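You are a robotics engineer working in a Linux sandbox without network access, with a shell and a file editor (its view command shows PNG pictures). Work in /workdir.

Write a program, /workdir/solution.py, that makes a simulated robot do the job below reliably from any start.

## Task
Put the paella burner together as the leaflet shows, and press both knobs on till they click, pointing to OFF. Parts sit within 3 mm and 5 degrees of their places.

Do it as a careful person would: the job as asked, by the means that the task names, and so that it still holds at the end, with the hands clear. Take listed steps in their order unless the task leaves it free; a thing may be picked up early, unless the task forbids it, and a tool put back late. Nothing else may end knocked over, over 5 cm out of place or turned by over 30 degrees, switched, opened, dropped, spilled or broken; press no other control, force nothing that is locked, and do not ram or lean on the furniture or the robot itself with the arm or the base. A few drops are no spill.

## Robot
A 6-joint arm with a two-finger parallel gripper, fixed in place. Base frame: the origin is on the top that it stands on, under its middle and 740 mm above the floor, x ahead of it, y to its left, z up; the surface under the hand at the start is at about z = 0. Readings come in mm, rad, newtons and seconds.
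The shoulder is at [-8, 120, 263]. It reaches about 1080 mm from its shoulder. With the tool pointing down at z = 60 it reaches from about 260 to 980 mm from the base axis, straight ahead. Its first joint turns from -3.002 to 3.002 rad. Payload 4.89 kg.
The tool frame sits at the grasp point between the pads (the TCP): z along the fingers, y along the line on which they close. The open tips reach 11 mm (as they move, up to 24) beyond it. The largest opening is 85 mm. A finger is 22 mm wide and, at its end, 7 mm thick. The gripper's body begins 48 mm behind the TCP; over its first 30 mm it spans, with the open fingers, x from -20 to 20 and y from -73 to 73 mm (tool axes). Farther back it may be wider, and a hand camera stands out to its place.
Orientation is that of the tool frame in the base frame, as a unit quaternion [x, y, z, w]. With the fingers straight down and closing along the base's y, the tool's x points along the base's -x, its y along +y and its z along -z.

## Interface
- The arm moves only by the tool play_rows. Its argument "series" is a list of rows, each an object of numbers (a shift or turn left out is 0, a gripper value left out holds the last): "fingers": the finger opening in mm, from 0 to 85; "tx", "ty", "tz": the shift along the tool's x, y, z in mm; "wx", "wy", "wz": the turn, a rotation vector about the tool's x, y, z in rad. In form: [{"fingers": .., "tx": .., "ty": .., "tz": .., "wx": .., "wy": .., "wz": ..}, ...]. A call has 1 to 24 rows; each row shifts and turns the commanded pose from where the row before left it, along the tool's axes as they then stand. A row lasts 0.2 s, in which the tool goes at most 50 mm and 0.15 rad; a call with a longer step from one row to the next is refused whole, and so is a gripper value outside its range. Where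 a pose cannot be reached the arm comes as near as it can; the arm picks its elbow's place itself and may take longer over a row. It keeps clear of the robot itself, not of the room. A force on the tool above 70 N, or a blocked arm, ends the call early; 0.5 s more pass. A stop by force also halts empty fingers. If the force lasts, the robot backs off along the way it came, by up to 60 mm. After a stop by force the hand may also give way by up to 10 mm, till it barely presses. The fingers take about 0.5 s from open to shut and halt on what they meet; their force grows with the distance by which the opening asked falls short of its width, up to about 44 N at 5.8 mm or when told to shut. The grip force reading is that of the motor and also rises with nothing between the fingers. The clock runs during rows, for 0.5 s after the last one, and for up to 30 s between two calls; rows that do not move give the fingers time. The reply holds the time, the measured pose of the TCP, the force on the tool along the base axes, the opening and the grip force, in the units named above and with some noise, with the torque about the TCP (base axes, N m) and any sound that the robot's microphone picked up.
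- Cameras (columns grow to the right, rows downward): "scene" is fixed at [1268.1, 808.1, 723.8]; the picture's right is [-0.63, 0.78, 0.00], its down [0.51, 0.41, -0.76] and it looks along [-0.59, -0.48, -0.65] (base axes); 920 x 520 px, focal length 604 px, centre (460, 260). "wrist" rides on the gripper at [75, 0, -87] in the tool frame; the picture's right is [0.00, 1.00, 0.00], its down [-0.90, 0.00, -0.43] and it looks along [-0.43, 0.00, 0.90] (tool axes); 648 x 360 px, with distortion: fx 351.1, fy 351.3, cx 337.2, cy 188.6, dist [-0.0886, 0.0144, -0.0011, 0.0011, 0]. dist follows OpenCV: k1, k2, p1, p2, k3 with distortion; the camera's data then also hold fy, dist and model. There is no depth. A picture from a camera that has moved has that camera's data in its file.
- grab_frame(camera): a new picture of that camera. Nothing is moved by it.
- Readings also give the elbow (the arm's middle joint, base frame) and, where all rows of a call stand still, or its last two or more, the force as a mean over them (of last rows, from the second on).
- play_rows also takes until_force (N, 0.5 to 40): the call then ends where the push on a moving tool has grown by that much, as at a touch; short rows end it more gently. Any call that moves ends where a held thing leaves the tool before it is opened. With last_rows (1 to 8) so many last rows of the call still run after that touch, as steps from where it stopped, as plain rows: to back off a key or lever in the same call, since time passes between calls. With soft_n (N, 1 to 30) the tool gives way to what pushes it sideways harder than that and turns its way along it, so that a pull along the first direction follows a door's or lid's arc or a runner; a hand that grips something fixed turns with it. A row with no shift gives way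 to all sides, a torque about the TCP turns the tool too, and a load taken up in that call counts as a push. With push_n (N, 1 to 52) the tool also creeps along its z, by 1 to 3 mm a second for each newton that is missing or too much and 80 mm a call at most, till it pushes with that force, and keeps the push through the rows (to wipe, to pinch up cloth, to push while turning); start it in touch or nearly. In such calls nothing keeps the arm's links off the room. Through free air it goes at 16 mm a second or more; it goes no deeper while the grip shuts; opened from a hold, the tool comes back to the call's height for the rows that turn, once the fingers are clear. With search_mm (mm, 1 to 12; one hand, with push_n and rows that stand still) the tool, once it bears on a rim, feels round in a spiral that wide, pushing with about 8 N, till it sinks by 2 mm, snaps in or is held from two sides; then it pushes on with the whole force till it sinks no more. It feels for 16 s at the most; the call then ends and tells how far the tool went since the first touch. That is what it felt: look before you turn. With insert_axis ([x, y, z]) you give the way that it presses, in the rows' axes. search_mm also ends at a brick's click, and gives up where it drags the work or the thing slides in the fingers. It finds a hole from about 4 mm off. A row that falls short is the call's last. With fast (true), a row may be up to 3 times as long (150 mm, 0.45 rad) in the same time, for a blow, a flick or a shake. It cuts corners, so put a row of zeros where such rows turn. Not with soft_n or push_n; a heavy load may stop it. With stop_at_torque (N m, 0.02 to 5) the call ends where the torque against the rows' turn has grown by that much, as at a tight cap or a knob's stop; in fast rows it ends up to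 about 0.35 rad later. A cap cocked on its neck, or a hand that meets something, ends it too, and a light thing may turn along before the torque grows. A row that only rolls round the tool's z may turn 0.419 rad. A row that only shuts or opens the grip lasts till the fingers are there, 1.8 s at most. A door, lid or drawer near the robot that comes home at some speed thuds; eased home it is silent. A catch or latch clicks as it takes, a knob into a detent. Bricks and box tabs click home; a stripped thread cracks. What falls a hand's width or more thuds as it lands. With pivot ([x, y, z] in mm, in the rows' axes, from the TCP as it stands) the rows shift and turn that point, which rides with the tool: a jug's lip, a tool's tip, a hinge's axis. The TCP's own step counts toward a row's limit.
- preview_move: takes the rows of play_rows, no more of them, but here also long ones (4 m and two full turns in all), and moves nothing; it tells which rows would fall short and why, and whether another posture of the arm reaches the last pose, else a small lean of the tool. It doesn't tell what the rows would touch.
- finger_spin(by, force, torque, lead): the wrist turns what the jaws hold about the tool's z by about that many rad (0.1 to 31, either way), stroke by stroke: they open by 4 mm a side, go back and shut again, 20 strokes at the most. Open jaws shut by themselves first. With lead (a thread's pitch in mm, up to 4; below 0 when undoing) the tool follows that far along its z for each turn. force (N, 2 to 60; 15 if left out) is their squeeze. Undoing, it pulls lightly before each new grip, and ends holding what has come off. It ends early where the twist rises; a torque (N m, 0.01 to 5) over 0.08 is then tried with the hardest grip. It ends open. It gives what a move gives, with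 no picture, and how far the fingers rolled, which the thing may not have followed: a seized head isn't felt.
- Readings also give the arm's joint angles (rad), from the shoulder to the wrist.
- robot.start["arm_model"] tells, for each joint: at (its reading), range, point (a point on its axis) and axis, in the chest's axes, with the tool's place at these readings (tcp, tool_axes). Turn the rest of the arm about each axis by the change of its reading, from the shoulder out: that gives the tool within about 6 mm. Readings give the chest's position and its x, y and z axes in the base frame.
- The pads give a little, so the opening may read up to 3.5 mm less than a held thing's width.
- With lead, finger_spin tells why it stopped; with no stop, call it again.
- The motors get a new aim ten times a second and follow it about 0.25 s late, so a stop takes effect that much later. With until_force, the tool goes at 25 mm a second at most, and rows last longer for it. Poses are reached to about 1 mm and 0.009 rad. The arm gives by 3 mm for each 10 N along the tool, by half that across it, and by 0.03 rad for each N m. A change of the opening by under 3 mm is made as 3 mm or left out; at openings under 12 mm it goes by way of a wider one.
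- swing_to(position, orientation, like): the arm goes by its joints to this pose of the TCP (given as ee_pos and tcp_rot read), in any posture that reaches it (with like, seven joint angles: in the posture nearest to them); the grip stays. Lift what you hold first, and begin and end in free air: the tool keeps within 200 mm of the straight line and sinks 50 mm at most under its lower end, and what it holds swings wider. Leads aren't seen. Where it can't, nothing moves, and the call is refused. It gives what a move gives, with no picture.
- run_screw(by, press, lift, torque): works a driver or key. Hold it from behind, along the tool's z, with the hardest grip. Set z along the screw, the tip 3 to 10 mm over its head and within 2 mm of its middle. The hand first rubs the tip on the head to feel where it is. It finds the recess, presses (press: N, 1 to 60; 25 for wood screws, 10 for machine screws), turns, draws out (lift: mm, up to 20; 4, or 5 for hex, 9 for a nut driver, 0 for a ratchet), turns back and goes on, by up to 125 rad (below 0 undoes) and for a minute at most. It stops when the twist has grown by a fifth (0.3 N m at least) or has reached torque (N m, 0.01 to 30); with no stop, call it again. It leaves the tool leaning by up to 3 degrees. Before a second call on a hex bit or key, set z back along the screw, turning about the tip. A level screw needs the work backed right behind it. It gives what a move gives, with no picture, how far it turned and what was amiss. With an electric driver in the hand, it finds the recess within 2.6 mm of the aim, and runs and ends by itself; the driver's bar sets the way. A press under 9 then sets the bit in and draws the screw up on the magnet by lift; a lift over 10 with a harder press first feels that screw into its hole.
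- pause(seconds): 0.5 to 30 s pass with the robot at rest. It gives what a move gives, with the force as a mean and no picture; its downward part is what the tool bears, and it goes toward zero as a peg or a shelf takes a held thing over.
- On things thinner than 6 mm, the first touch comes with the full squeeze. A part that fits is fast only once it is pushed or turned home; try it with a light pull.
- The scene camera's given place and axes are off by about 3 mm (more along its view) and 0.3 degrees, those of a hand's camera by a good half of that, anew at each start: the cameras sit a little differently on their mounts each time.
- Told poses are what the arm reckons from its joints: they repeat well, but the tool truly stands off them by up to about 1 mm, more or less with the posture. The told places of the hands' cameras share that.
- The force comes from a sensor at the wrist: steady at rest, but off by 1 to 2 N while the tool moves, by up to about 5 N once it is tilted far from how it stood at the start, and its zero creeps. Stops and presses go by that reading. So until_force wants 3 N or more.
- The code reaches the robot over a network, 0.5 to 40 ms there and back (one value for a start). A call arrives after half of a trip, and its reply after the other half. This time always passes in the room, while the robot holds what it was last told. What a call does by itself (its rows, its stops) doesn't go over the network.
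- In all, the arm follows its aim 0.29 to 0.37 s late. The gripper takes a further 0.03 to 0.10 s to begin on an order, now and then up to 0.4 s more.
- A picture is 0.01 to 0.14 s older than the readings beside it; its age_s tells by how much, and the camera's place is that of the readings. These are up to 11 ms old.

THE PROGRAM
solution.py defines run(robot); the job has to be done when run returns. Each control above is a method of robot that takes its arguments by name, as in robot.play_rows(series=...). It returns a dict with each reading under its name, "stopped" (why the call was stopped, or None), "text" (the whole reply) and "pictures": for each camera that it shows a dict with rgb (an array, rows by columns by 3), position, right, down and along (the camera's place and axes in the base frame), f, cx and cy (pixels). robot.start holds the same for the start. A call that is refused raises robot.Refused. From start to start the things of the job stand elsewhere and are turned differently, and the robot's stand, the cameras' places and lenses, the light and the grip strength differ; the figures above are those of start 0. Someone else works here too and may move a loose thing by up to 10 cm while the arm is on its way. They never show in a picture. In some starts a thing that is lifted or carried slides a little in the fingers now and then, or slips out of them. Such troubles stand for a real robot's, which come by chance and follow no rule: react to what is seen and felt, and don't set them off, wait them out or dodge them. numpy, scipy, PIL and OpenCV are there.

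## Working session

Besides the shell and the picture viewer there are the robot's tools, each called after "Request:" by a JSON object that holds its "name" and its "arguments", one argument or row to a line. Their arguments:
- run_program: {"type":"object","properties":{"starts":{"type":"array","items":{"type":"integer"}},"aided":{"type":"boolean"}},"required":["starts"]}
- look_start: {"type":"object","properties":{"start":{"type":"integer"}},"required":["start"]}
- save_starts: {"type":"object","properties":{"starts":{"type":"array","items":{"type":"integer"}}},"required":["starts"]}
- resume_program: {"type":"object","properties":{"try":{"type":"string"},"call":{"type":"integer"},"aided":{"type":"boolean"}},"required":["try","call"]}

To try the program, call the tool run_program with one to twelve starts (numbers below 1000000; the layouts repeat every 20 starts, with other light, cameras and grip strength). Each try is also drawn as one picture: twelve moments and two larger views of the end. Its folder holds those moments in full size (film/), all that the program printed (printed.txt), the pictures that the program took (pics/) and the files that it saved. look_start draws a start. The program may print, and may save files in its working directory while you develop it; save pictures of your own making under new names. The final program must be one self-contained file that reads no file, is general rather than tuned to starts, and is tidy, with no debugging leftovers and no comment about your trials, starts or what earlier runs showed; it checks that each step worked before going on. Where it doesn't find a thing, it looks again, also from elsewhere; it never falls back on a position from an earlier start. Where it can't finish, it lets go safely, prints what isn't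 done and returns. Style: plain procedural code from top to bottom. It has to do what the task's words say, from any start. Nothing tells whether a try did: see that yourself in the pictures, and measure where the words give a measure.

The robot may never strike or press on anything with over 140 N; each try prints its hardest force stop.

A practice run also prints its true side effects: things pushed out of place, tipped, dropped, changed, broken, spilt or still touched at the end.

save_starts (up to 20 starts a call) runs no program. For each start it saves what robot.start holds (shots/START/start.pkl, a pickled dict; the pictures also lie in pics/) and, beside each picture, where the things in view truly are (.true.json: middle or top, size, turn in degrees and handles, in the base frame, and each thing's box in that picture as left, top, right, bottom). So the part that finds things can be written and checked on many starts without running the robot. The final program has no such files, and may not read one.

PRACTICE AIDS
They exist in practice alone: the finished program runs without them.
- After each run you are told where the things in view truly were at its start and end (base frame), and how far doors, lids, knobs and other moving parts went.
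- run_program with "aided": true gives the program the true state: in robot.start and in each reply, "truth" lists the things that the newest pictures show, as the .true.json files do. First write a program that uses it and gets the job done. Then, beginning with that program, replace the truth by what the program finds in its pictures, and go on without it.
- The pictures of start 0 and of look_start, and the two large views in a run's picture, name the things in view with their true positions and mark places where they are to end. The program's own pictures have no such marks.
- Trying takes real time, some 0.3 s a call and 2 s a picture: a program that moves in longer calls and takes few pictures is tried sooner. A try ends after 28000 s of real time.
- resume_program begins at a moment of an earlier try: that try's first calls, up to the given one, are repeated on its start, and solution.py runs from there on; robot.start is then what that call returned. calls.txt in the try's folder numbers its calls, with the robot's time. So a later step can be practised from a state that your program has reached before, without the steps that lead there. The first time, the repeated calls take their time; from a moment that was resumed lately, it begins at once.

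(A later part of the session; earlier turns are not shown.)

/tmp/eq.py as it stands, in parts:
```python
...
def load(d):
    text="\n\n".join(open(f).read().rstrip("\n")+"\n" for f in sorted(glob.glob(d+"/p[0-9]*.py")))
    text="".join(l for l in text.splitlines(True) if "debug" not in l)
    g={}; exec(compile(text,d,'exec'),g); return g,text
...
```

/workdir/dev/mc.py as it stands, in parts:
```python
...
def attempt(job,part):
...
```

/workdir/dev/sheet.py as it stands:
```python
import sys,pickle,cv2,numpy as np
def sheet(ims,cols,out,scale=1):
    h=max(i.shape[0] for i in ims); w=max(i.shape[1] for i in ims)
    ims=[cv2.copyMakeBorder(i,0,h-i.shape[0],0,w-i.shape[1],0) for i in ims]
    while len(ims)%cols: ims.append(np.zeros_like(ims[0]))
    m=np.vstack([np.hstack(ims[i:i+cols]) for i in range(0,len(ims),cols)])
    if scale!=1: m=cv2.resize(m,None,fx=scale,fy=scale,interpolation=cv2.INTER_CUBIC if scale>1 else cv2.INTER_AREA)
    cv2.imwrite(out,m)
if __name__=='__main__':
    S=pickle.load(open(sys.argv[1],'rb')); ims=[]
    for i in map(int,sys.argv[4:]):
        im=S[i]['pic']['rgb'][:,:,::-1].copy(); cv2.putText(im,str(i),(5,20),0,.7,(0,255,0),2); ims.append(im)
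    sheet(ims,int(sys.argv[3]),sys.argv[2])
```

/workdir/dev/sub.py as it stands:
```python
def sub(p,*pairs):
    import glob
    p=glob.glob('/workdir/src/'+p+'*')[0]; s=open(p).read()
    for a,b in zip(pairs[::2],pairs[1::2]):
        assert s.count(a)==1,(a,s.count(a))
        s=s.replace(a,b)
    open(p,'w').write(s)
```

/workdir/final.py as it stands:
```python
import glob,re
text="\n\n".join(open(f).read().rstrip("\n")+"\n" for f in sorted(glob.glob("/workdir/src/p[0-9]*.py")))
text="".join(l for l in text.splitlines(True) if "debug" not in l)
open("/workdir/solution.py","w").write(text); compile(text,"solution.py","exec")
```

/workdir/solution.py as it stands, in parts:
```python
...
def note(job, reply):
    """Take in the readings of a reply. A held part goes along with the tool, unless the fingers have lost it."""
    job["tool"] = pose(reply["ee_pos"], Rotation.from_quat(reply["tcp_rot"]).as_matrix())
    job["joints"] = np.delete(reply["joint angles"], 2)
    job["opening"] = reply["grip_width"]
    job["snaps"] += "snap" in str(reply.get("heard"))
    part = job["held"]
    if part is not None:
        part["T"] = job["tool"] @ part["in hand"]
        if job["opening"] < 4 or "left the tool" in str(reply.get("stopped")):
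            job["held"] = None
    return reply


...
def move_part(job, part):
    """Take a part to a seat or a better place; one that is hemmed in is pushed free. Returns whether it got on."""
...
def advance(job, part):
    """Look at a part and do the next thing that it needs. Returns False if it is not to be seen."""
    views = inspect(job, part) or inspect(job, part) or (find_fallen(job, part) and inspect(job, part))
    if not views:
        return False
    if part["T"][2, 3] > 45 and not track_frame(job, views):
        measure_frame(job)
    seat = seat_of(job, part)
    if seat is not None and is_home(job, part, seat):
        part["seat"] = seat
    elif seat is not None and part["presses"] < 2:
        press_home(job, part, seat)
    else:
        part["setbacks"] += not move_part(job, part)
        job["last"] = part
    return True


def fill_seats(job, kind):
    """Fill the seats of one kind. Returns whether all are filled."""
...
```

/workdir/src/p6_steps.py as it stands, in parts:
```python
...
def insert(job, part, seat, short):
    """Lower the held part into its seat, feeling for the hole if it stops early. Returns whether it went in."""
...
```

```bash
cd /workdir && ls runs/031_start203; head -c 1500 runs/031_start203/calls.txt; echo; for d in runs/031_start*; do echo $d $(grep -ci "snap\|click" $d/calls.txt) thud:$(grep -ci "thud" $d/calls.txt) left:$(grep -ci "left the tool" $d/calls.txt); done; cat runs/031_start203/printed.txt
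```

```text
calls.txt
film
film.png
pics
printed.txt
solution.py
1 0.0 s grab_frame
2 2.6 s play_rows
3 3.6 s pause
4 3.6 s grab_frame
5 8.6 s play_rows
6 9.7 s pause
7 9.7 s grab_frame
8 12.6 s play_rows
9 13.6 s pause
10 13.6 s grab_frame
11 16.3 s play_rows
12 17.4 s pause
13 17.4 s grab_frame
14 20.3 s play_rows
15 21.3 s pause
16 21.3 s grab_frame
17 24.1 s play_rows
18 25.1 s pause
19 25.1 s grab_frame
20 27.4 s play_rows
21 28.4 s pause
22 28.4 s grab_frame
23 33.4 s play_rows
24 34.5 s pause
25 34.5 s grab_frame
26 36.2 s play_rows
27 37.2 s pause
28 37.2 s grab_frame
29 39.6 s play_rows
30 40.6 s pause
31 40.6 s grab_frame
32 42.5 s play_rows
33 43.5 s pause
34 43.5 s grab_frame
35 45.5 s play_rows
36 46.5 s pause
37 46.5 s grab_frame
38 49.2 s play_rows
39 50.2 s pause
40 50.3 s grab_frame
41 53.0 s play_rows
42 54.0 s pause
43 54.0 s grab_frame
44 56.8 s play_rows
45 57.8 s pause
46 57.8 s grab_frame
47 58.2 s grab_frame
48 76.0 s play_rows
49 77.0 s pause
50 77.0 s grab_frame
51 80.0 s play_rows
52 81.1 s pause
53 81.1 s grab_frame
54 84.0 s play_rows
55 85.0 s pause
56 87.3 s play_rows
57 88.3 s pause
58 88.3 s grab_frame
59 91.5 s play_rows
60 93.8 s play_rows
61 94.8 s pause
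62 95.8 s play_rows
63 96.8 s pause
64 98.9 s play_rows
65 100.8 s play_rows
66 101.8 s pause
67 101.8 s grab_frame
68 101.8 s grab_frame
69 111.5 s play_rows
70 112.5 s pause
71 112.5 s grab_frame
72 112.6 s grab_frame
73 121.5 s play_rows
74 122.5 s pause
75 122.5 s grab_frame
76 122.7 s grab_frame
77 130.3 s play_rows
78 133.4 s play_rows
79 134.4 s p
runs/031_start200 0 thud:0 left:0
runs/031_start201 0 thud:0 left:0
runs/031_start202 0 thud:0 left:0
runs/031_start203 0 thud:0 left:0
runs/031_start204 0 thud:0 left:0
runs/031_start205 0 thud:0 left:0
runs/031_start206 0 thud:0 left:0
runs/031_start208 0 thud:0 left:0
runs/031_start209 0 thud:0 left:0
runs/031_start210 0 thud:0 left:0
runs/031_start211 0 thud:0 left:0
runs/031_start212 0 thud:0 left:0
The burner is assembled.
```

View /workdir/runs/031_start203/film.png

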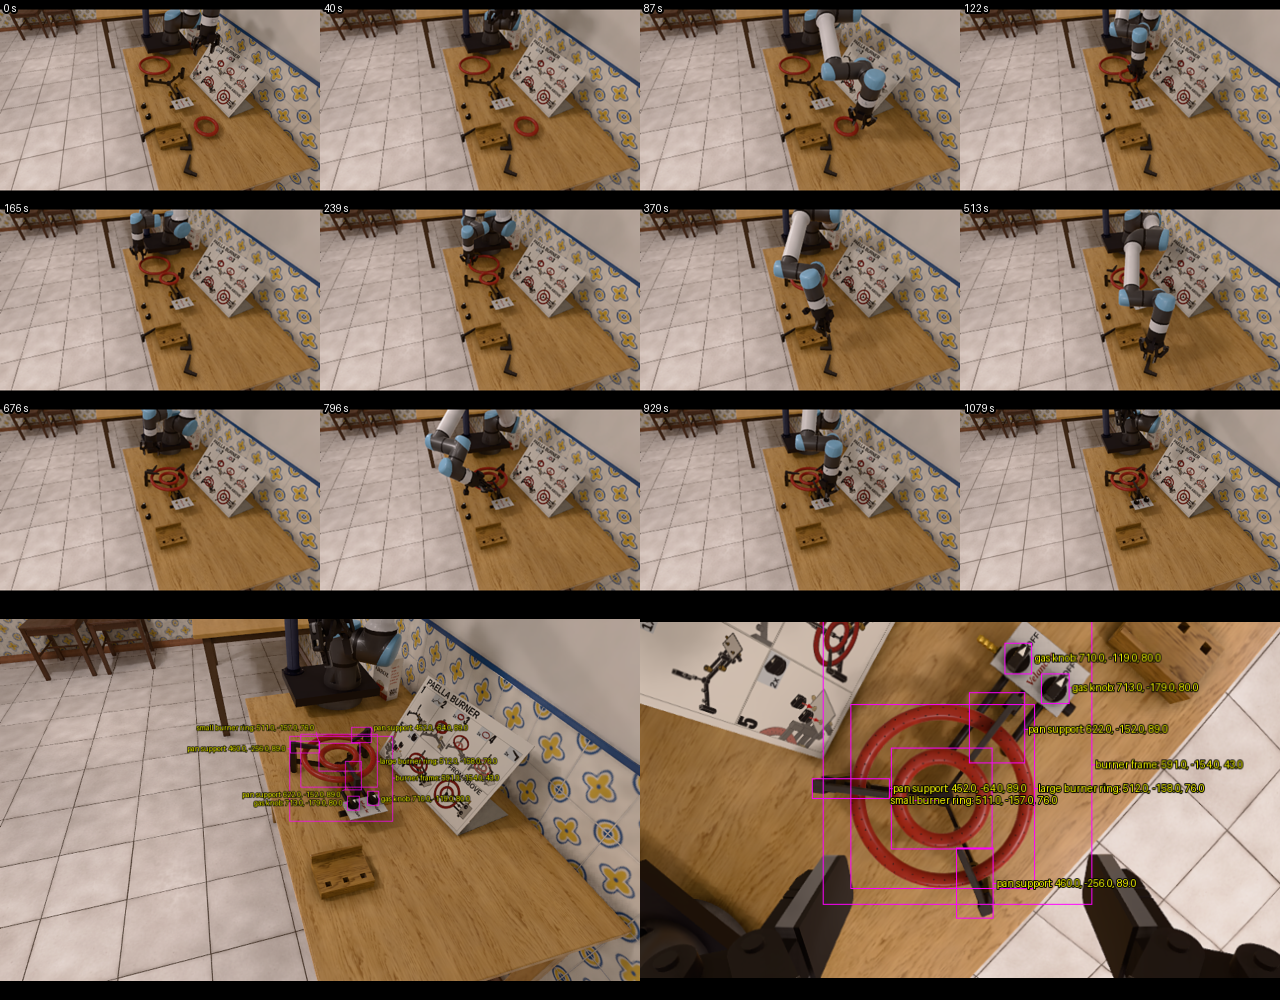

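```bash
cd /workdir && cat > /tmp/t2.py <<'EOF'
exec(open('dev/sub.py').read())
sub('p3','''"left the tool" in str(reply.get("stopped")):
''','''"left the tool" in str(reply.get("stopped")):
            print(f"The {part['kind']} has slipped out of the fingers.")
''')
sub('p6','''        part["setbacks"] += not move_part(job, part)
        job["last"] = part
''','''        job["last"] = part
        if not move_part(job, part):
            print(f"The {part['kind']} needs another attempt.")
            part["setbacks"] += 1
''')
EOF
python /tmp/t2.py && python final.py && OMP_NUM_THREADS=1 python /tmp/eq.py && diff solution.py runs/031_start203/solution.py; grep -n '"last"' solution.py
```

```text
TEMPLATES True
GRIPS True
SOLIDS True
SKIN True
RESTS True
SEATS True
unused ['skin', 'SPACING', 'passes_part', 'run']
641d640
<             print(f"The {part['kind']} has slipped out of the fingers.")
1610a1610
>         part["setbacks"] += not move_part(job, part)
1612,1614d1611
<         if not move_part(job, part):
<             print(f"The {part['kind']} needs another attempt.")
<             part["setbacks"] += 1
1611:        job["last"] = part
1625:        part = min(loose, key=lambda p: (p["setbacks"] - 1.5 * (p is job["last"]), p["T"][2, 2]), default=None)
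1657:    job = {"robot": robot, "held": None, "last": None, "mount": np.eye(4), "scene mount": np.eye(4),
```

Request:
{"name": "run_program", "arguments": {
  "starts": [213,214,215,216,217,218,219,227,247,223,226,231]
}}

```text
start 213: the program ran to its end; ended at 629 s after 391 calls; force stops 0; side effects: none; picture: runs/032_start213/film.png
truly, at the start (base frame, mm): burner frame middle [535.0, 260.0, 43.0], turned 178.0 degrees; small burner ring middle [252.0, 109.0, 20.0], turned -124.0 degrees; large burner ring middle [899.0, 218.0, 20.0], turned 152.0 degrees; pan support middle [193.0, 395.0, 6.0], turned 149.0 degrees; pan support middle [223.0, 315.0, 35.0], turned 180.0 degrees; pan support middle [66.0, 233.0, 7.0], turned -26.0 degrees; gas knob middle [323.0, 371.0, 12.0], turned 153.0 degrees; gas knob middle [85.0, 322.0, 12.0], turned -125.0 degrees; leaflet middle [497.0, -129.0, 133.0], turned 173.0 degrees
truly, at the end (base frame, mm): burner frame middle [535.0, 260.0, 43.0], turned 178.0 degrees; small burner ring middle [615.0, 256.0, 76.0], turned 177.0 degrees; large burner ring middle [615.0, 256.0, 76.0], turned 177.0 degrees; pan support middle [665.0, 158.0, 89.0], turned -62.0 degrees; pan support middle [504.0, 261.0, 89.0], turned 178.0 degrees; pan support middle [674.0, 350.0, 89.0], turned 58.0 degrees; gas knob middle [413.0, 235.0, 80.0], turned 177.0 degrees; gas knob middle [416.0, 295.0, 80.0], turned 178.0 degrees
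The large ring needs another attempt.
The burner is assembled.

start 214: the program ran to its end; ended at 682 s after 427 calls; force stops 0; side effects: none; picture: runs/032_start214/film.png
truly, at the start (base frame, mm): burner frame middle [519.0, 234.0, 43.0], turned 179.0 degrees; small burner ring middle [231.0, 138.0, 20.0], turned -158.0 degrees; large burner ring middle [865.0, 216.0, 20.0], turned -69.0 degrees; pan support middle [133.0, 390.0, 6.0], turned 175.0 degrees; pan support middle [280.0, 338.0, 35.0], turned 22.0 degrees; pan support middle [112.0, 286.0, 6.0], turned 96.0 degrees; gas knob middle [547.0, 390.0, 12.0], turned -140.0 degrees; gas knob middle [439.0, 414.0, 12.0], turned -175.0 degrees; support holder middle [215.0, 315.0, 27.0], turned -180.0 degrees
truly, at the end (base frame, mm): burner frame middle [519.0, 234.0, 43.0], turned 179.0 degrees; small burner ring middle [599.0, 232.0, 76.0], turned 179.0 degrees; large burner ring middle [599.0, 231.0, 76.0], turned 179.0 degrees; pan support middle [656.0, 327.0, 89.0], turned 59.0 degrees; pan support middle [652.0, 135.0, 89.0], turned -61.0 degrees; pan support middle [488.0, 235.0, 89.0], turned 179.0 degrees; gas knob middle [398.0, 206.0, 80.0], turned 179.0 degrees; gas knob middle [399.0, 266.0, 80.0], turned 179.0 degrees; leaflet middle [487.0, -103.0, 133.0], turned -178.0 degrees
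The small ring needs another attempt.
The burner is assembled.

start 215: the program ran to its end; ended at 906 s after 518 calls; force stops 0; side effects: none; picture: runs/032_start215/film.png
truly, at the start (base frame, mm): burner frame middle [333.0, -462.0, 42.0], turned 90.0 degrees; small burner ring middle [235.0, -99.0, 20.0], turned 104.0 degrees; large burner ring middle [214.0, -824.0, 20.0], turned 99.0 degrees; pan support middle [437.0, -194.0, 6.0], turned -52.0 degrees; pan support middle [389.0, 19.0, 6.0], turned -3.0 degrees; pan support middle [497.0, -176.0, 6.0], turned -18.0 degrees; gas knob middle [519.0, -382.0, 12.0], turned -133.0 degrees; gas knob middle [486.0, 35.0, 12.0], turned 160.0 degrees; support holder middle [414.0, -115.0, 27.0], turned 90.0 degrees
truly, at the end (base frame, mm): burner frame middle [333.0, -462.0, 42.0], turned 90.0 degrees; small burner ring middle [333.0, -542.0, 76.0], turned 90.0 degrees; large burner ring middle [333.0, -542.0, 76.0], turned 90.0 degrees; pan support middle [333.0, -431.0, 89.0], turned 90.0 degrees; pan support middle [429.0, -597.0, 89.0], turned -30.0 degrees; pan support middle [237.0, -597.0, 89.0], turned -150.0 degrees; gas knob middle [362.0, -341.0, 80.0], turned 91.0 degrees; gas knob middle [302.0, -342.0, 80.0], turned 90.0 degrees
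The small ring needs another attempt.
The support has slipped out of the fingers.
The support needs another attempt.
The burner is assembled.

start 216: the program ran to its end; ended at 711 s after 441 calls; force stops 0; side effects: none; picture: runs/032_start216/film.png
truly, at the start (base frame, mm): burner frame middle [310.0, -395.0, 43.0], turned 87.0 degrees; small burner ring middle [201.0, -121.0, 20.0], turned 89.0 degrees; large burner ring middle [314.0, -785.0, 20.0], turned -89.0 degrees; pan support middle [510.0, 26.0, 6.0], turned 69.0 degrees; pan support middle [363.0, 68.0, 7.0], turned -13.0 degrees; pan support middle [365.0, -52.0, 35.0], turned 89.0 degrees; gas knob middle [492.0, -165.0, 12.0], turned 149.0 degrees; gas knob middle [507.0, -323.0, 12.0], turned 137.0 degrees; support holder middle [410.0, -44.0, 27.0], turned 89.0 degrees
truly, at the end (base frame, mm): burner frame middle [310.0, -395.0, 43.0], turned 87.0 degrees; small burner ring middle [306.0, -475.0, 76.0], turned 87.0 degrees; large burner ring middle [306.0, -475.0, 76.0], turned 87.0 degrees; pan support middle [207.0, -525.0, 89.0], turned -153.0 degrees; pan support middle [311.0, -364.0, 89.0], turned 87.0 degrees; pan support middle [399.0, -535.0, 89.0], turned -33.0 degrees; gas knob middle [346.0, -277.0, 80.0], turned 87.0 degrees; gas knob middle [286.0, -273.0, 80.0], turned 87.0 degrees
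The support needs another attempt.
The burner is assembled.

start 217: the program ran to its end; ended at 670 s after 411 calls; force stops 0; side effects: none; picture: runs/032_start217/film.png
truly, at the start (base frame, mm): burner frame middle [550.0, 209.0, 43.0], turned -174.0 degrees; small burner ring middle [216.0, 84.0, 20.0], turned -137.0 degrees; large burner ring middle [902.0, 212.0, 20.0], turned 21.0 degrees; pan support middle [96.0, 334.0, 6.0], turned -99.0 degrees; pan support middle [240.0, 309.0, 35.0], turned 179.0 degrees; pan support middle [254.0, 409.0, 6.0], turned 136.0 degrees; gas knob middle [335.0, 309.0, 12.0], turned 83.0 degrees; gas knob middle [562.0, 417.0, 12.0], turned -68.0 degrees; support holder middle [232.0, 309.0, 27.0], turned 179.0 degrees
truly, at the end (base frame, mm): burner frame middle [550.0, 209.0, 43.0], turned -174.0 degrees; small burner ring middle [629.0, 217.0, 76.0], turned -174.0 degrees; large burner ring middle [629.0, 217.0, 76.0], turned -174.0 degrees; pan support middle [675.0, 318.0, 89.0], turned 66.0 degrees; pan support middle [694.0, 127.0, 89.0], turned -54.0 degrees; pan support middle [519.0, 206.0, 89.0], turned -174.0 degrees; gas knob middle [433.0, 167.0, 80.0], turned -174.0 degrees; gas knob middle [427.0, 227.0, 80.0], turned -174.0 degrees; leaflet middle [558.0, -98.0, 133.0], turned -177.0 degrees
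The burner is assembled.

start 218: the program ran to its end; ended at 757 s after 448 calls; force stops 0; side effects: none; picture: runs/032_start218/film.png
truly, at the start (base frame, mm): burner frame middle [518.0, 189.0, 43.0], turned 180.0 degrees; small burner ring middle [207.0, 118.0, 20.0], turned -160.0 degrees; large burner ring middle [896.0, 255.0, 20.0], turned -173.0 degrees; pan support middle [236.0, 392.0, 35.0], turned 180.0 degrees; pan support middle [236.0, 347.0, 35.0], turned 180.0 degrees; pan support middle [98.0, 288.0, 6.0], turned 66.0 degrees; gas knob middle [492.0, 404.0, 12.0], turned -43.0 degrees; gas knob middle [409.0, 411.0, 12.0], turned 17.0 degrees; support holder middle [227.0, 347.0, 27.0], turned 180.0 degrees
truly, at the end (base frame, mm): burner frame middle [518.0, 189.0, 43.0], turned 180.0 degrees; small burner ring middle [597.0, 189.0, 76.0], turned 179.0 degrees; large burner ring middle [598.0, 188.0, 76.0], turned 179.0 degrees; pan support middle [487.0, 190.0, 89.0], turned 180.0 degrees; pan support middle [653.0, 93.0, 89.0], turned -60.0 degrees; pan support middle [654.0, 284.0, 89.0], turned 60.0 degrees; gas knob middle [398.0, 220.0, 80.0], turned 180.0 degrees; gas knob middle [398.0, 160.0, 80.0], turned 180.0 degrees; leaflet middle [467.0, -91.0, 133.0], turned 179.0 degrees
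The knob needs another attempt.
The burner is assembled.

start 219: the program ran to its end; ended at 1772 s after 1038 calls; force stops 0; side effects: paellero support on the floor; picture: runs/032_start219/film.png
truly, at the start (base frame, mm): burner frame middle [553.0, 224.0, 43.0], turned -178.0 degrees; small burner ring middle [210.0, 106.0, 20.0], turned -179.0 degrees; large burner ring middle [953.0, 153.0, 20.0], turned -114.0 degrees; pan support middle [387.0, 421.0, 6.0], turned 1.0 degrees; pan support middle [180.0, 401.0, 6.0], turned 138.0 degrees; pan support middle [223.0, 270.0, 35.0], turned 180.0 degrees; gas knob middle [323.0, 294.0, 12.0], turned -142.0 degrees; gas knob middle [306.0, 378.0, 12.0], turned 165.0 degrees; leaflet middle [564.0, -79.0, 133.0], turned -179.0 degrees
truly, at the end (base frame, mm): burner frame middle [553.0, 224.0, 43.0], turned -178.0 degrees; small burner ring middle [632.0, 227.0, 76.0], turned -179.0 degrees; large burner ring middle [632.0, 227.0, 76.0], turned -178.0 degrees; pan support middle [685.0, 325.0, 89.0], turned 62.0 degrees; pan support middle [193.0, 982.0, -734.0], turned 120.0 degrees; pan support middle [522.0, 224.0, 89.0], turned -178.0 degrees; gas knob middle [323.0, 294.0, 12.0], turned -142.0 degrees; gas knob middle [306.0, 378.0, 12.0], turned 165.0 degrees
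The support has slipped out of the fingers.
The support needs another attempt.
Not fitted: 1 support(s), 2 knob(s)

start 227: the program ran to its end; ended at 599 s after 390 calls; force stops 0; side effects: none; picture: runs/032_start227/film.png
truly, at the start (base frame, mm): burner frame middle [332.0, -447.0, 43.0], turned 99.0 degrees; small burner ring middle [206.0, -145.0, 20.0], turned 125.0 degrees; large burner ring middle [252.0, -806.0, 20.0], turned -180.0 degrees; pan support middle [349.0, 16.0, 7.0], turned 1.0 degrees; pan support middle [414.0, -123.0, 35.0], turned 90.0 degrees; pan support middle [369.0, -123.0, 35.0], turned 90.0 degrees; gas knob middle [459.0, -219.0, 12.0], turned 43.0 degrees; gas knob middle [525.0, -171.0, 12.0], turned 121.0 degrees; support holder middle [414.0, -115.0, 27.0], turned 90.0 degrees
truly, at the end (base frame, mm): burner frame middle [332.0, -447.0, 43.0], turned 99.0 degrees; small burner ring middle [344.0, -526.0, 76.0], turned 99.0 degrees; large burner ring middle [344.0, -526.0, 76.0], turned 99.0 degrees; pan support middle [327.0, -417.0, 89.0], turned 99.0 degrees; pan support middle [447.0, -566.0, 89.0], turned -21.0 degrees; pan support middle [258.0, -596.0, 89.0], turned -141.0 degrees; gas knob middle [284.0, -333.0, 80.0], turned 99.0 degrees; gas knob middle [343.0, -324.0, 80.0], turned 99.0 degrees; leaflet middle [8.0, -485.0, 133.0], turned 90.0 degrees
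The knob needs another attempt.
The burner is assembled.

start 247: the program ran to its end; ended at 657 s after 417 calls; force stops 0; side effects: none; picture: runs/032_start247/film.png
truly, at the start (base frame, mm): burner frame middle [332.0, -447.0, 43.0], turned 99.0 degrees; small burner ring middle [206.0, -145.0, 20.0], turned 125.0 degrees; large burner ring middle [252.0, -806.0, 20.0], turned -180.0 degrees; pan support middle [349.0, 16.0, 7.0], turned 1.0 degrees; pan support middle [414.0, -123.0, 35.0], turned 90.0 degrees; pan support middle [369.0, -123.0, 35.0], turned 90.0 degrees; gas knob middle [459.0, -219.0, 12.0], turned 43.0 degrees; gas knob middle [525.0, -171.0, 12.0], turned 121.0 degrees; leaflet middle [8.0, -485.0, 133.0], turned 90.0 degrees
truly, at the end (base frame, mm): burner frame middle [332.0, -447.0, 43.0], turned 99.0 degrees; small burner ring middle [345.0, -527.0, 76.0], turned 99.0 degrees; large burner ring middle [344.0, -526.0, 76.0], turned 99.0 degrees; pan support middle [327.0, -417.0, 89.0], turned 99.0 degrees; pan support middle [448.0, -566.0, 89.0], turned -21.0 degrees; pan support middle [258.0, -596.0, 89.0], turned -141.0 degrees; gas knob middle [284.0, -333.0, 80.0], turned 99.0 degrees; gas knob middle [343.0, -324.0, 80.0], turned 99.0 degrees; leaflet middle [8.0, -485.0, 133.0], turned 90.0 degrees
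The large ring needs another attempt.
The large ring has slipped out of the fingers.
The large ring needs another attempt.
The burner is assembled.

start 223: the program ran to its end; ended at 835 s after 491 calls; force stops 0; side effects: none; picture: runs/032_start223/film.png
truly, at the start (base frame, mm): burner frame middle [590.0, -155.0, 43.0], turned 3.0 degrees; small burner ring middle [881.0, -71.0, 20.0], turned 6.0 degrees; large burner ring middle [259.0, -190.0, 20.0], turned -95.0 degrees; pan support middle [826.0, -365.0, -13.0], turned -70.0 degrees; pan support middle [1051.0, -215.0, 6.0], turned -38.0 degrees; pan support middle [927.0, -203.0, 6.0], turned -15.0 degrees; gas knob middle [632.0, -354.0, 12.0], turned 139.0 degrees; gas knob middle [720.0, -346.0, 12.0], turned -59.0 degrees; leaflet middle [621.0, 150.0, 133.0], turned 9.0 degrees
truly, at the end (base frame, mm): burner frame middle [591.0, -155.0, 43.0], turned 3.0 degrees; small burner ring middle [511.0, -160.0, 76.0], turned 3.0 degrees; large burner ring middle [511.0, -161.0, 76.0], turned 3.0 degrees; pan support middle [450.0, -67.0, 89.0], turned 123.0 degrees; pan support middle [461.0, -259.0, 89.0], turned -117.0 degrees; pan support middle [622.0, -153.0, 89.0], turned 3.0 degrees; gas knob middle [712.0, -178.0, 80.0], turned 4.0 degrees; gas knob middle [709.0, -118.0, 80.0], turned 3.0 degrees
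The small ring needs another attempt.
The support has slipped out of the fingers.
The support needs another attempt.
The burner is assembled.

start 226: the program ran to its end; ended at 783 s after 492 calls; force stops 0; side effects: none; picture: runs/032_start226/film.png
truly, at the start (base frame, mm): burner frame middle [328.0, -383.0, 42.0], turned 90.0 degrees; small burner ring middle [228.0, -99.0, 20.0], turned 122.0 degrees; large burner ring middle [306.0, -819.0, 20.0], turned 132.0 degrees; pan support middle [474.0, 60.0, 6.0], turned 79.0 degrees; pan support middle [406.0, 30.0, 6.0], turned 96.0 degrees; pan support middle [362.0, 6.0, 6.0], turned 137.0 degrees; gas knob middle [361.0, -166.0, 12.0], turned -137.0 degrees; gas knob middle [493.0, -152.0, 12.0], turned 113.0 degrees; leaflet middle [-2.0, -471.0, 133.0], turned 94.0 degrees
truly, at the end (base frame, mm): burner frame middle [328.0, -384.0, 42.0], turned 90.0 degrees; small burner ring middle [327.0, -463.0, 76.0], turned 89.0 degrees; large burner ring middle [328.0, -463.0, 76.0], turned 90.0 degrees; pan support middle [423.0, -520.0, 89.0], turned -30.0 degrees; pan support middle [231.0, -518.0, 89.0], turned -150.0 degrees; pan support middle [329.0, -352.0, 89.0], turned 90.0 degrees; gas knob middle [359.0, -263.0, 80.0], turned 90.0 degrees; gas knob middle [299.0, -263.0, 80.0], turned 90.0 degrees
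The burner is assembled.

start 231: the program ran to its end; ended at 801 s after 488 calls; force stops 0; side effects: none; picture: runs/032_start231/film.png
truly, at the start (base frame, mm): burner frame middle [538.0, 310.0, 43.0], turned 9.0 degrees; small burner ring middle [248.0, 185.0, 20.0], turned -152.0 degrees; large burner ring middle [912.0, 275.0, 20.0], turned -138.0 degrees; pan support middle [223.0, 410.0, 35.0], turned -180.0 degrees; pan support middle [191.0, 480.0, 6.0], turned 0.0 degrees; pan support middle [93.0, 194.0, 6.0], turned -130.0 degrees; gas knob middle [312.0, 392.0, 12.0], turned -134.0 degrees; gas knob middle [308.0, 453.0, 12.0], turned -55.0 degrees; support holder middle [215.0, 365.0, 27.0], turned -180.0 degrees
truly, at the end (base frame, mm): burner frame middle [538.0, 310.0, 43.0], turned 9.0 degrees; small burner ring middle [459.0, 298.0, 76.0], turned 9.0 degrees; large burner ring middle [459.0, 298.0, 76.0], turned 8.0 degrees; pan support middle [419.0, 194.0, 89.0], turned -111.0 degrees; pan support middle [390.0, 384.0, 89.0], turned 129.0 degrees; pan support middle [569.0, 314.0, 89.0], turned 9.0 degrees; gas knob middle [653.0, 357.0, 80.0], turned 9.0 degrees; gas knob middle [662.0, 298.0, 80.0], turned 8.0 degrees
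The support needs another attempt.
The knob needs another attempt.
The knob needs another attempt.
The burner is assembled.
```

View /workdir/runs/032_start219/film.png

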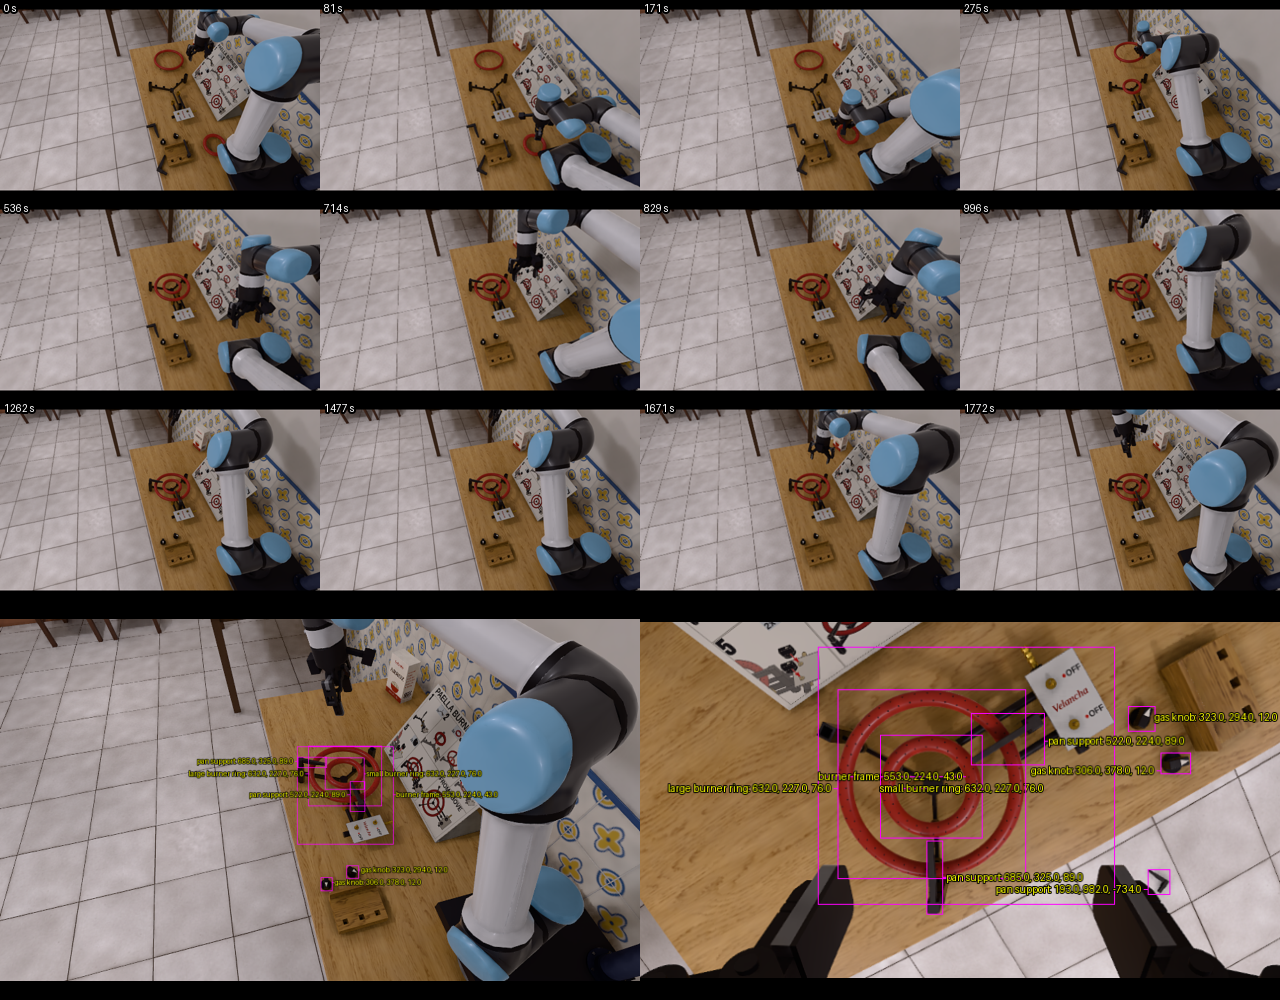

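```bash
cd /workdir && cat dev/pt.py; ls runs/032_start219/pics | head -8; ls runs/032_start219/pics | wc -l; python - <<'EOF'
import json,glob
for f in sorted(glob.glob('/workdir/runs/032_start219/pics/*.json'))[:130]:
    j=json.load(open(f))
    print(f.split('/')[-1], j.get('time'), [round(v) for v in j['position']], [round(v,2) for v in j['along']]) if 'wrist' in f else None
EOF
```

```text
"""pt.py RUN t0 t1 [cols scale cam]: sheet of the pictures taken between two robot times"""
import sys,glob,cv2
sys.path.insert(0,'/workdir/dev')
from sheet import sheet
run=glob.glob(f'/workdir/runs/{sys.argv[1]}')[0]
calls=[(int(l.split()[0]),float(l.split()[1])) for l in open(run+'/calls.txt') if 'grab_frame' in l]
pics=[p for p in sorted(glob.glob(run+'/pics/*.png'),key=lambda f:int(f.split('/')[-1].split('_')[0])) if not p.split('/')[-1].startswith('000_')]
ims=[]
for (n,t),f in zip(calls,pics):
    if float(sys.argv[2])<=t<=float(sys.argv[3]) and (sys.argv[6] if len(sys.argv)>6 else 'wrist') in f:
        im=cv2.imread(f); im=(255*(im/255.)**.8).astype('uint8'); cv2.putText(im,'%s %.0fs'%(f.split('/')[-1][:4],t),(5,20),0,.7,(0,255,0),2); ims.append(im)
sheet(ims[:16],int(sys.argv[4]) if len(sys.argv)>4 else 3,'/tmp/a.png',float(sys.argv[5]) if len(sys.argv)>5 else .8)
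print(len(ims))
000_scene.json
000_scene.png
000_wrist.json
000_wrist.png
001_scene.json
001_scene.png
004_wrist.json
004_wrist.png
662
000_wrist.json None [552, 86, 389] [0.43, -0.0, -0.9]
004_wrist.json None [512, 199, 525] [0.26, 0.1, -0.96]
008_wrist.json None [490, 263, 243] [-0.2, -0.34, -0.92]
011_wrist.json None [585, 388, 249] [0.13, -0.74, -0.66]
015_wrist.json None [342, 263, 215] [0.68, -0.25, -0.69]
018_wrist.json None [562, 181, 301] [0.3, 0.26, -0.92]
022_wrist.json None [538, 195, 348] [-0.04, 0.23, -0.97]
026_wrist.json None [642, 181, 249] [-0.58, 0.21, -0.79]
030_wrist.json None [749, 164, 441] [0.65, 0.0, -0.76]
033_wrist.json None [712, 164, 514] [0.29, 0.0, -0.96]
037_wrist.json None [472, 165, 514] [0.28, -0.0, -0.96]
040_wrist.json None [233, 165, 514] [0.28, -0.0, -0.96]
044_wrist.json None [100, 164, 518] [0.08, -0.0, -1.0]
048_wrist.json None [221, 209, 518] [0.01, -0.08, -1.0]
051_wrist.json None [532, 316, 514] [0.05, -0.28, -0.96]
055_wrist.json None [868, 208, 518] [-0.01, -0.08, -1.0]
060_wrist.json None [268, 202, 274] [-0.27, -0.46, -0.85]
064_wrist.json None [182, 278, 176] [0.15, -0.84, -0.52]
071_wrist.json None [134, 210, 172] [0.43, -0.3, -0.85]
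082_wrist.json None [165, 191, 191] [0.43, -0.3, -0.85]
088_wrist.json None [391, 71, 166] [-0.53, 0.06, -0.85]
1000_wrist.json None [230, 234, 510] [0.07, -0.13, -0.99]
1003_wrist.json None [192, 202, 264] [0.27, 0.22, -0.94]
1006_wrist.json None [229, 233, 510] [0.07, -0.12, -0.99]
1009_wrist.json None [234, 225, 340] [0.06, -0.1, -0.99]
1013_wrist.json None [202, 391, 294] [0.11, -0.64, -0.76]
1017_wrist.json None [256, 77, 294] [-0.11, 0.64, -0.76]
1020_wrist.json None [625, 180, 526] [-0.22, 0.19, -0.96]
1023_wrist.json None [546, 150, 286] [-0.42, 0.35, -0.84]
1027_wrist.json None [714, 132, 367] [-0.42, 0.35, -0.84]
102_wrist.json None [308, 161, 292] [-0.17, -0.3, -0.94]
1030_wrist.json None [754, 173, 440] [0.65, -0.0, -0.76]
1033_wrist.json None [716, 174, 515] [0.28, -0.0, -0.96]
1036_wrist.json None [477, 174, 514] [0.28, -0.0, -0.96]
1039_wrist.json None [345, 174, 518] [0.08, -0.0, -1.0]
1042_wrist.json None [105, 174, 519] [0.08, -0.0, -1.0]
1045_wrist.json None [225, 217, 518] [0.01, -0.08, -1.0]
1048_wrist.json None [536, 323, 514] [0.05, -0.28, -0.96]
1051_wrist.json None [872, 216, 518] [-0.02, -0.08, -1.0]
1055_wrist.json None [563, 289, 524] [0.05, -0.28, -0.96]
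1058_wrist.json None [446, 322, 286] [0.09, -0.54, -0.84]
1061_wrist.json None [629, 366, 367] [-0.1, -0.54, -0.83]
1064_wrist.json None [826, 256, 441] [0.65, -0.0, -0.76]
1067_wrist.json None [684, 258, 489] [0.48, -0.0, -0.88]
106_wrist.json None [258, 253, 210] [0.12, -0.72, -0.69]
1070_wrist.json None [444, 261, 488] [0.48, -0.0, -0.88]
1074_wrist.json None [559, 263, 489] [-0.47, -0.0, -0.88]
1077_wrist.json None [418, 265, 440] [-0.65, -0.0, -0.76]
1080_wrist.json None [340, 72, 441] [-0.11, 0.64, -0.76]
1083_wrist.json None [592, 165, 489] [0.08, 0.47, -0.88]
1086_wrist.json None [815, 98, 441] [0.32, 0.56, -0.76]
112_wrist.json None [240, 196, 174] [0.38, -0.2, -0.9]
122_wrist.json None [239, 195, 196] [0.38, -0.2, -0.9]
127_wrist.json None [633, 130, 218] [-0.26, 0.37, -0.89]
132_wrist.json None [632, 132, 195] [-0.25, 0.37, -0.9]
147_wrist.json None [676, 188, 354] [-0.27, 0.22, -0.94]
150_wrist.json None [608, 84, 265] [0.13, 0.71, -0.69]
153_wrist.json None [841, 53, 366] [0.41, 0.35, -0.84]
157_wrist.json None [764, 219, 288] [0.68, -0.25, -0.69]
160_wrist.json None [852, 326, 288] [0.36, -0.63, -0.69]
167_wrist.json None [910, 46, 187] [-0.15, 0.12, -0.98]
177_wrist.json None [920, 37, 212] [-0.15, 0.12, -0.98]
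181_wrist.json None [517, 206, 235] [0.06, 0.19, -0.98]
185_wrist.json None [512, 207, 213] [0.08, 0.19, -0.98]
199_wrist.json None [594, 160, 452] [0.18, 0.31, -0.94]
202_wrist.json None [734, 49, 344] [-0.36, 0.63, -0.69]
205_wrist.json None [223, 420, 243] [-0.35, -0.0, -0.94]
209_wrist.json None [234, 314, 164] [-0.36, 0.63, -0.69]
214_wrist.json None [187, 449, 184] [-0.21, -0.15, -0.97]
227_wrist.json None [147, 378, 324] [0.18, 0.3, -0.94]
230_wrist.json None [122, 335, 558] [0.18, 0.3, -0.94]
234_wrist.json None [147, 379, 324] [0.18, 0.3, -0.94]
237_wrist.json None [122, 335, 558] [0.18, 0.3, -0.94]
240_wrist.json None [146, 376, 335] [0.16, 0.27, -0.95]
243_wrist.json None [22, 475, 295] [0.61, -0.22, -0.76]
246_wrist.json None [200, 577, 295] [-0.11, -0.64, -0.76]
250_wrist.json None [624, 267, 526] [-0.21, -0.18, -0.96]
253_wrist.json None [545, 287, 286] [-0.42, -0.36, -0.83]
256_wrist.json None [714, 316, 367] [-0.42, -0.36, -0.83]
259_wrist.json None [826, 255, 440] [0.65, 0.0, -0.76]
262_wrist.json None [684, 258, 489] [0.47, 0.0, -0.88]
265_wrist.json None [445, 260, 489] [0.47, 0.0, -0.88]
270_wrist.json None [560, 263, 489] [-0.48, -0.0, -0.88]
273_wrist.json None [418, 265, 441] [-0.65, -0.0, -0.76]
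276_wrist.json None [340, 72, 441] [-0.11, 0.64, -0.76]
279_wrist.json None [592, 165, 488] [0.08, 0.47, -0.88]
282_wrist.json None [814, 98, 440] [0.33, 0.56, -0.76]
286_wrist.json None [398, 340, 264] [0.06, 0.34, -0.94]
289_wrist.json None [291, 347, 174] [0.68, 0.25, -0.69]
293_wrist.json None [361, 371, 251] [0.33, 0.12, -0.94]
296_wrist.json None [314, 355, 486] [0.33, 0.12, -0.94]
299_wrist.json None [358, 371, 335] [0.3, 0.11, -0.95]
302_wrist.json None [328, 528, 295] [0.32, -0.56, -0.76]
305_wrist.json None [487, 528, 294] [-0.32, -0.56, -0.76]
309_wrist.json None [625, 266, 525] [-0.22, -0.19, -0.96]
312_wrist.json None [546, 286, 286] [-0.42, -0.35, -0.83]
315_wrist.json None [714, 317, 368] [-0.42, -0.36, -0.83]
318_wrist.json None [978, 99, 519] [-0.14, -0.05, -0.99]
321_wrist.json None [739, 101, 520] [-0.14, -0.05, -0.99]
324_wrist.json None [500, 104, 520] [0.14, -0.0, -0.99]
327_wrist.json None [260, 106, 520] [0.14, -0.0, -0.99]
331_wrist.json None [127, 108, 509] [-0.06, -0.0, -1.0]
334_wrist.json None [170, 186, 520] [0.07, -0.13, -0.99]
337_wrist.json None [499, 183, 520] [0.02, -0.14, -0.99]
340_wrist.json None [828, 180, 520] [-0.02, -0.15, -0.99]
344_wrist.json None [373, 441, 241] [0.27, -0.23, -0.94]
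347_wrist.json None [295, 367, 164] [0.68, 0.25, -0.69]
353_wrist.json None [420, 379, 184] [0.04, 0.25, -0.97]
362_wrist.json None [422, 412, 224] [0.04, 0.25, -0.97]
365_wrist.json None [584, 421, 155] [0.86, -0.45, -0.25]
368_wrist.json None [584, 420, 135] [0.86, -0.45, -0.25]
381_wrist.json None [659, 373, 343] [0.27, -0.23, -0.94]
384_wrist.json None [719, 462, 256] [-0.13, -0.71, -0.69]
387_wrist.json None [166, 236, 278] [0.27, 0.23, -0.94]
390_wrist.json None [88, 310, 202] [0.68, -0.25, -0.69]
```

```bash
cd /workdir && sed -n 198,232p runs/032_start219/calls.txt | tr '\n' ';'; python - <<'EOF'
import sys,cv2
sys.path.insert(0,'/workdir/dev')
from sheet import sheet
ims=[]
for n in (205,209,214,227,230,246):
    im=cv2.imread(f'/workdir/runs/032_start219/pics/{n}_wrist.png'); cv2.putText(im,str(n),(5,20),0,.7,(0,255,0),2); ims.append(im)
sheet(ims,2,'/tmp/a.png',1.0)
EOF
ls runs/032_start219/film
```

```text
198 357.4 s pause;199 357.4 s grab_frame;200 360.4 s play_rows;201 361.5 s pause;202 361.5 s grab_frame;203 364.4 s play_rows;204 365.4 s pause;205 365.4 s grab_frame;206 368.4 s play_rows;207 369.4 s pause;208 369.4 s grab_frame;209 372.8 s play_rows;210 373.8 s pause;211 373.9 s grab_frame;212 377.2 s play_rows;213 378.2 s pause;214 378.2 s grab_frame;215 400.0 s play_rows;216 401.0 s pause;217 401.1 s grab_frame;218 403.7 s play_rows;219 404.7 s pause;220 404.7 s grab_frame;221 406.9 s play_rows;222 407.9 s pause;223 407.9 s grab_frame;224 412.8 s play_rows;225 413.9 s pause;226 413.9 s grab_frame;227 415.9 s play_rows;228 416.9 s pause;229 416.9 s grab_frame;230 419.2 s play_rows;231 420.3 s pause;232 420.3 s grab_frame;00_0s.png
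01_81s.png
02_171s.png
03_275s.png
04_536s.png
05_714s.png
06_829s.png
07_996s.png
08_1262s.png
09_1477s.png
10_1671s.png
11_1772s.png
```

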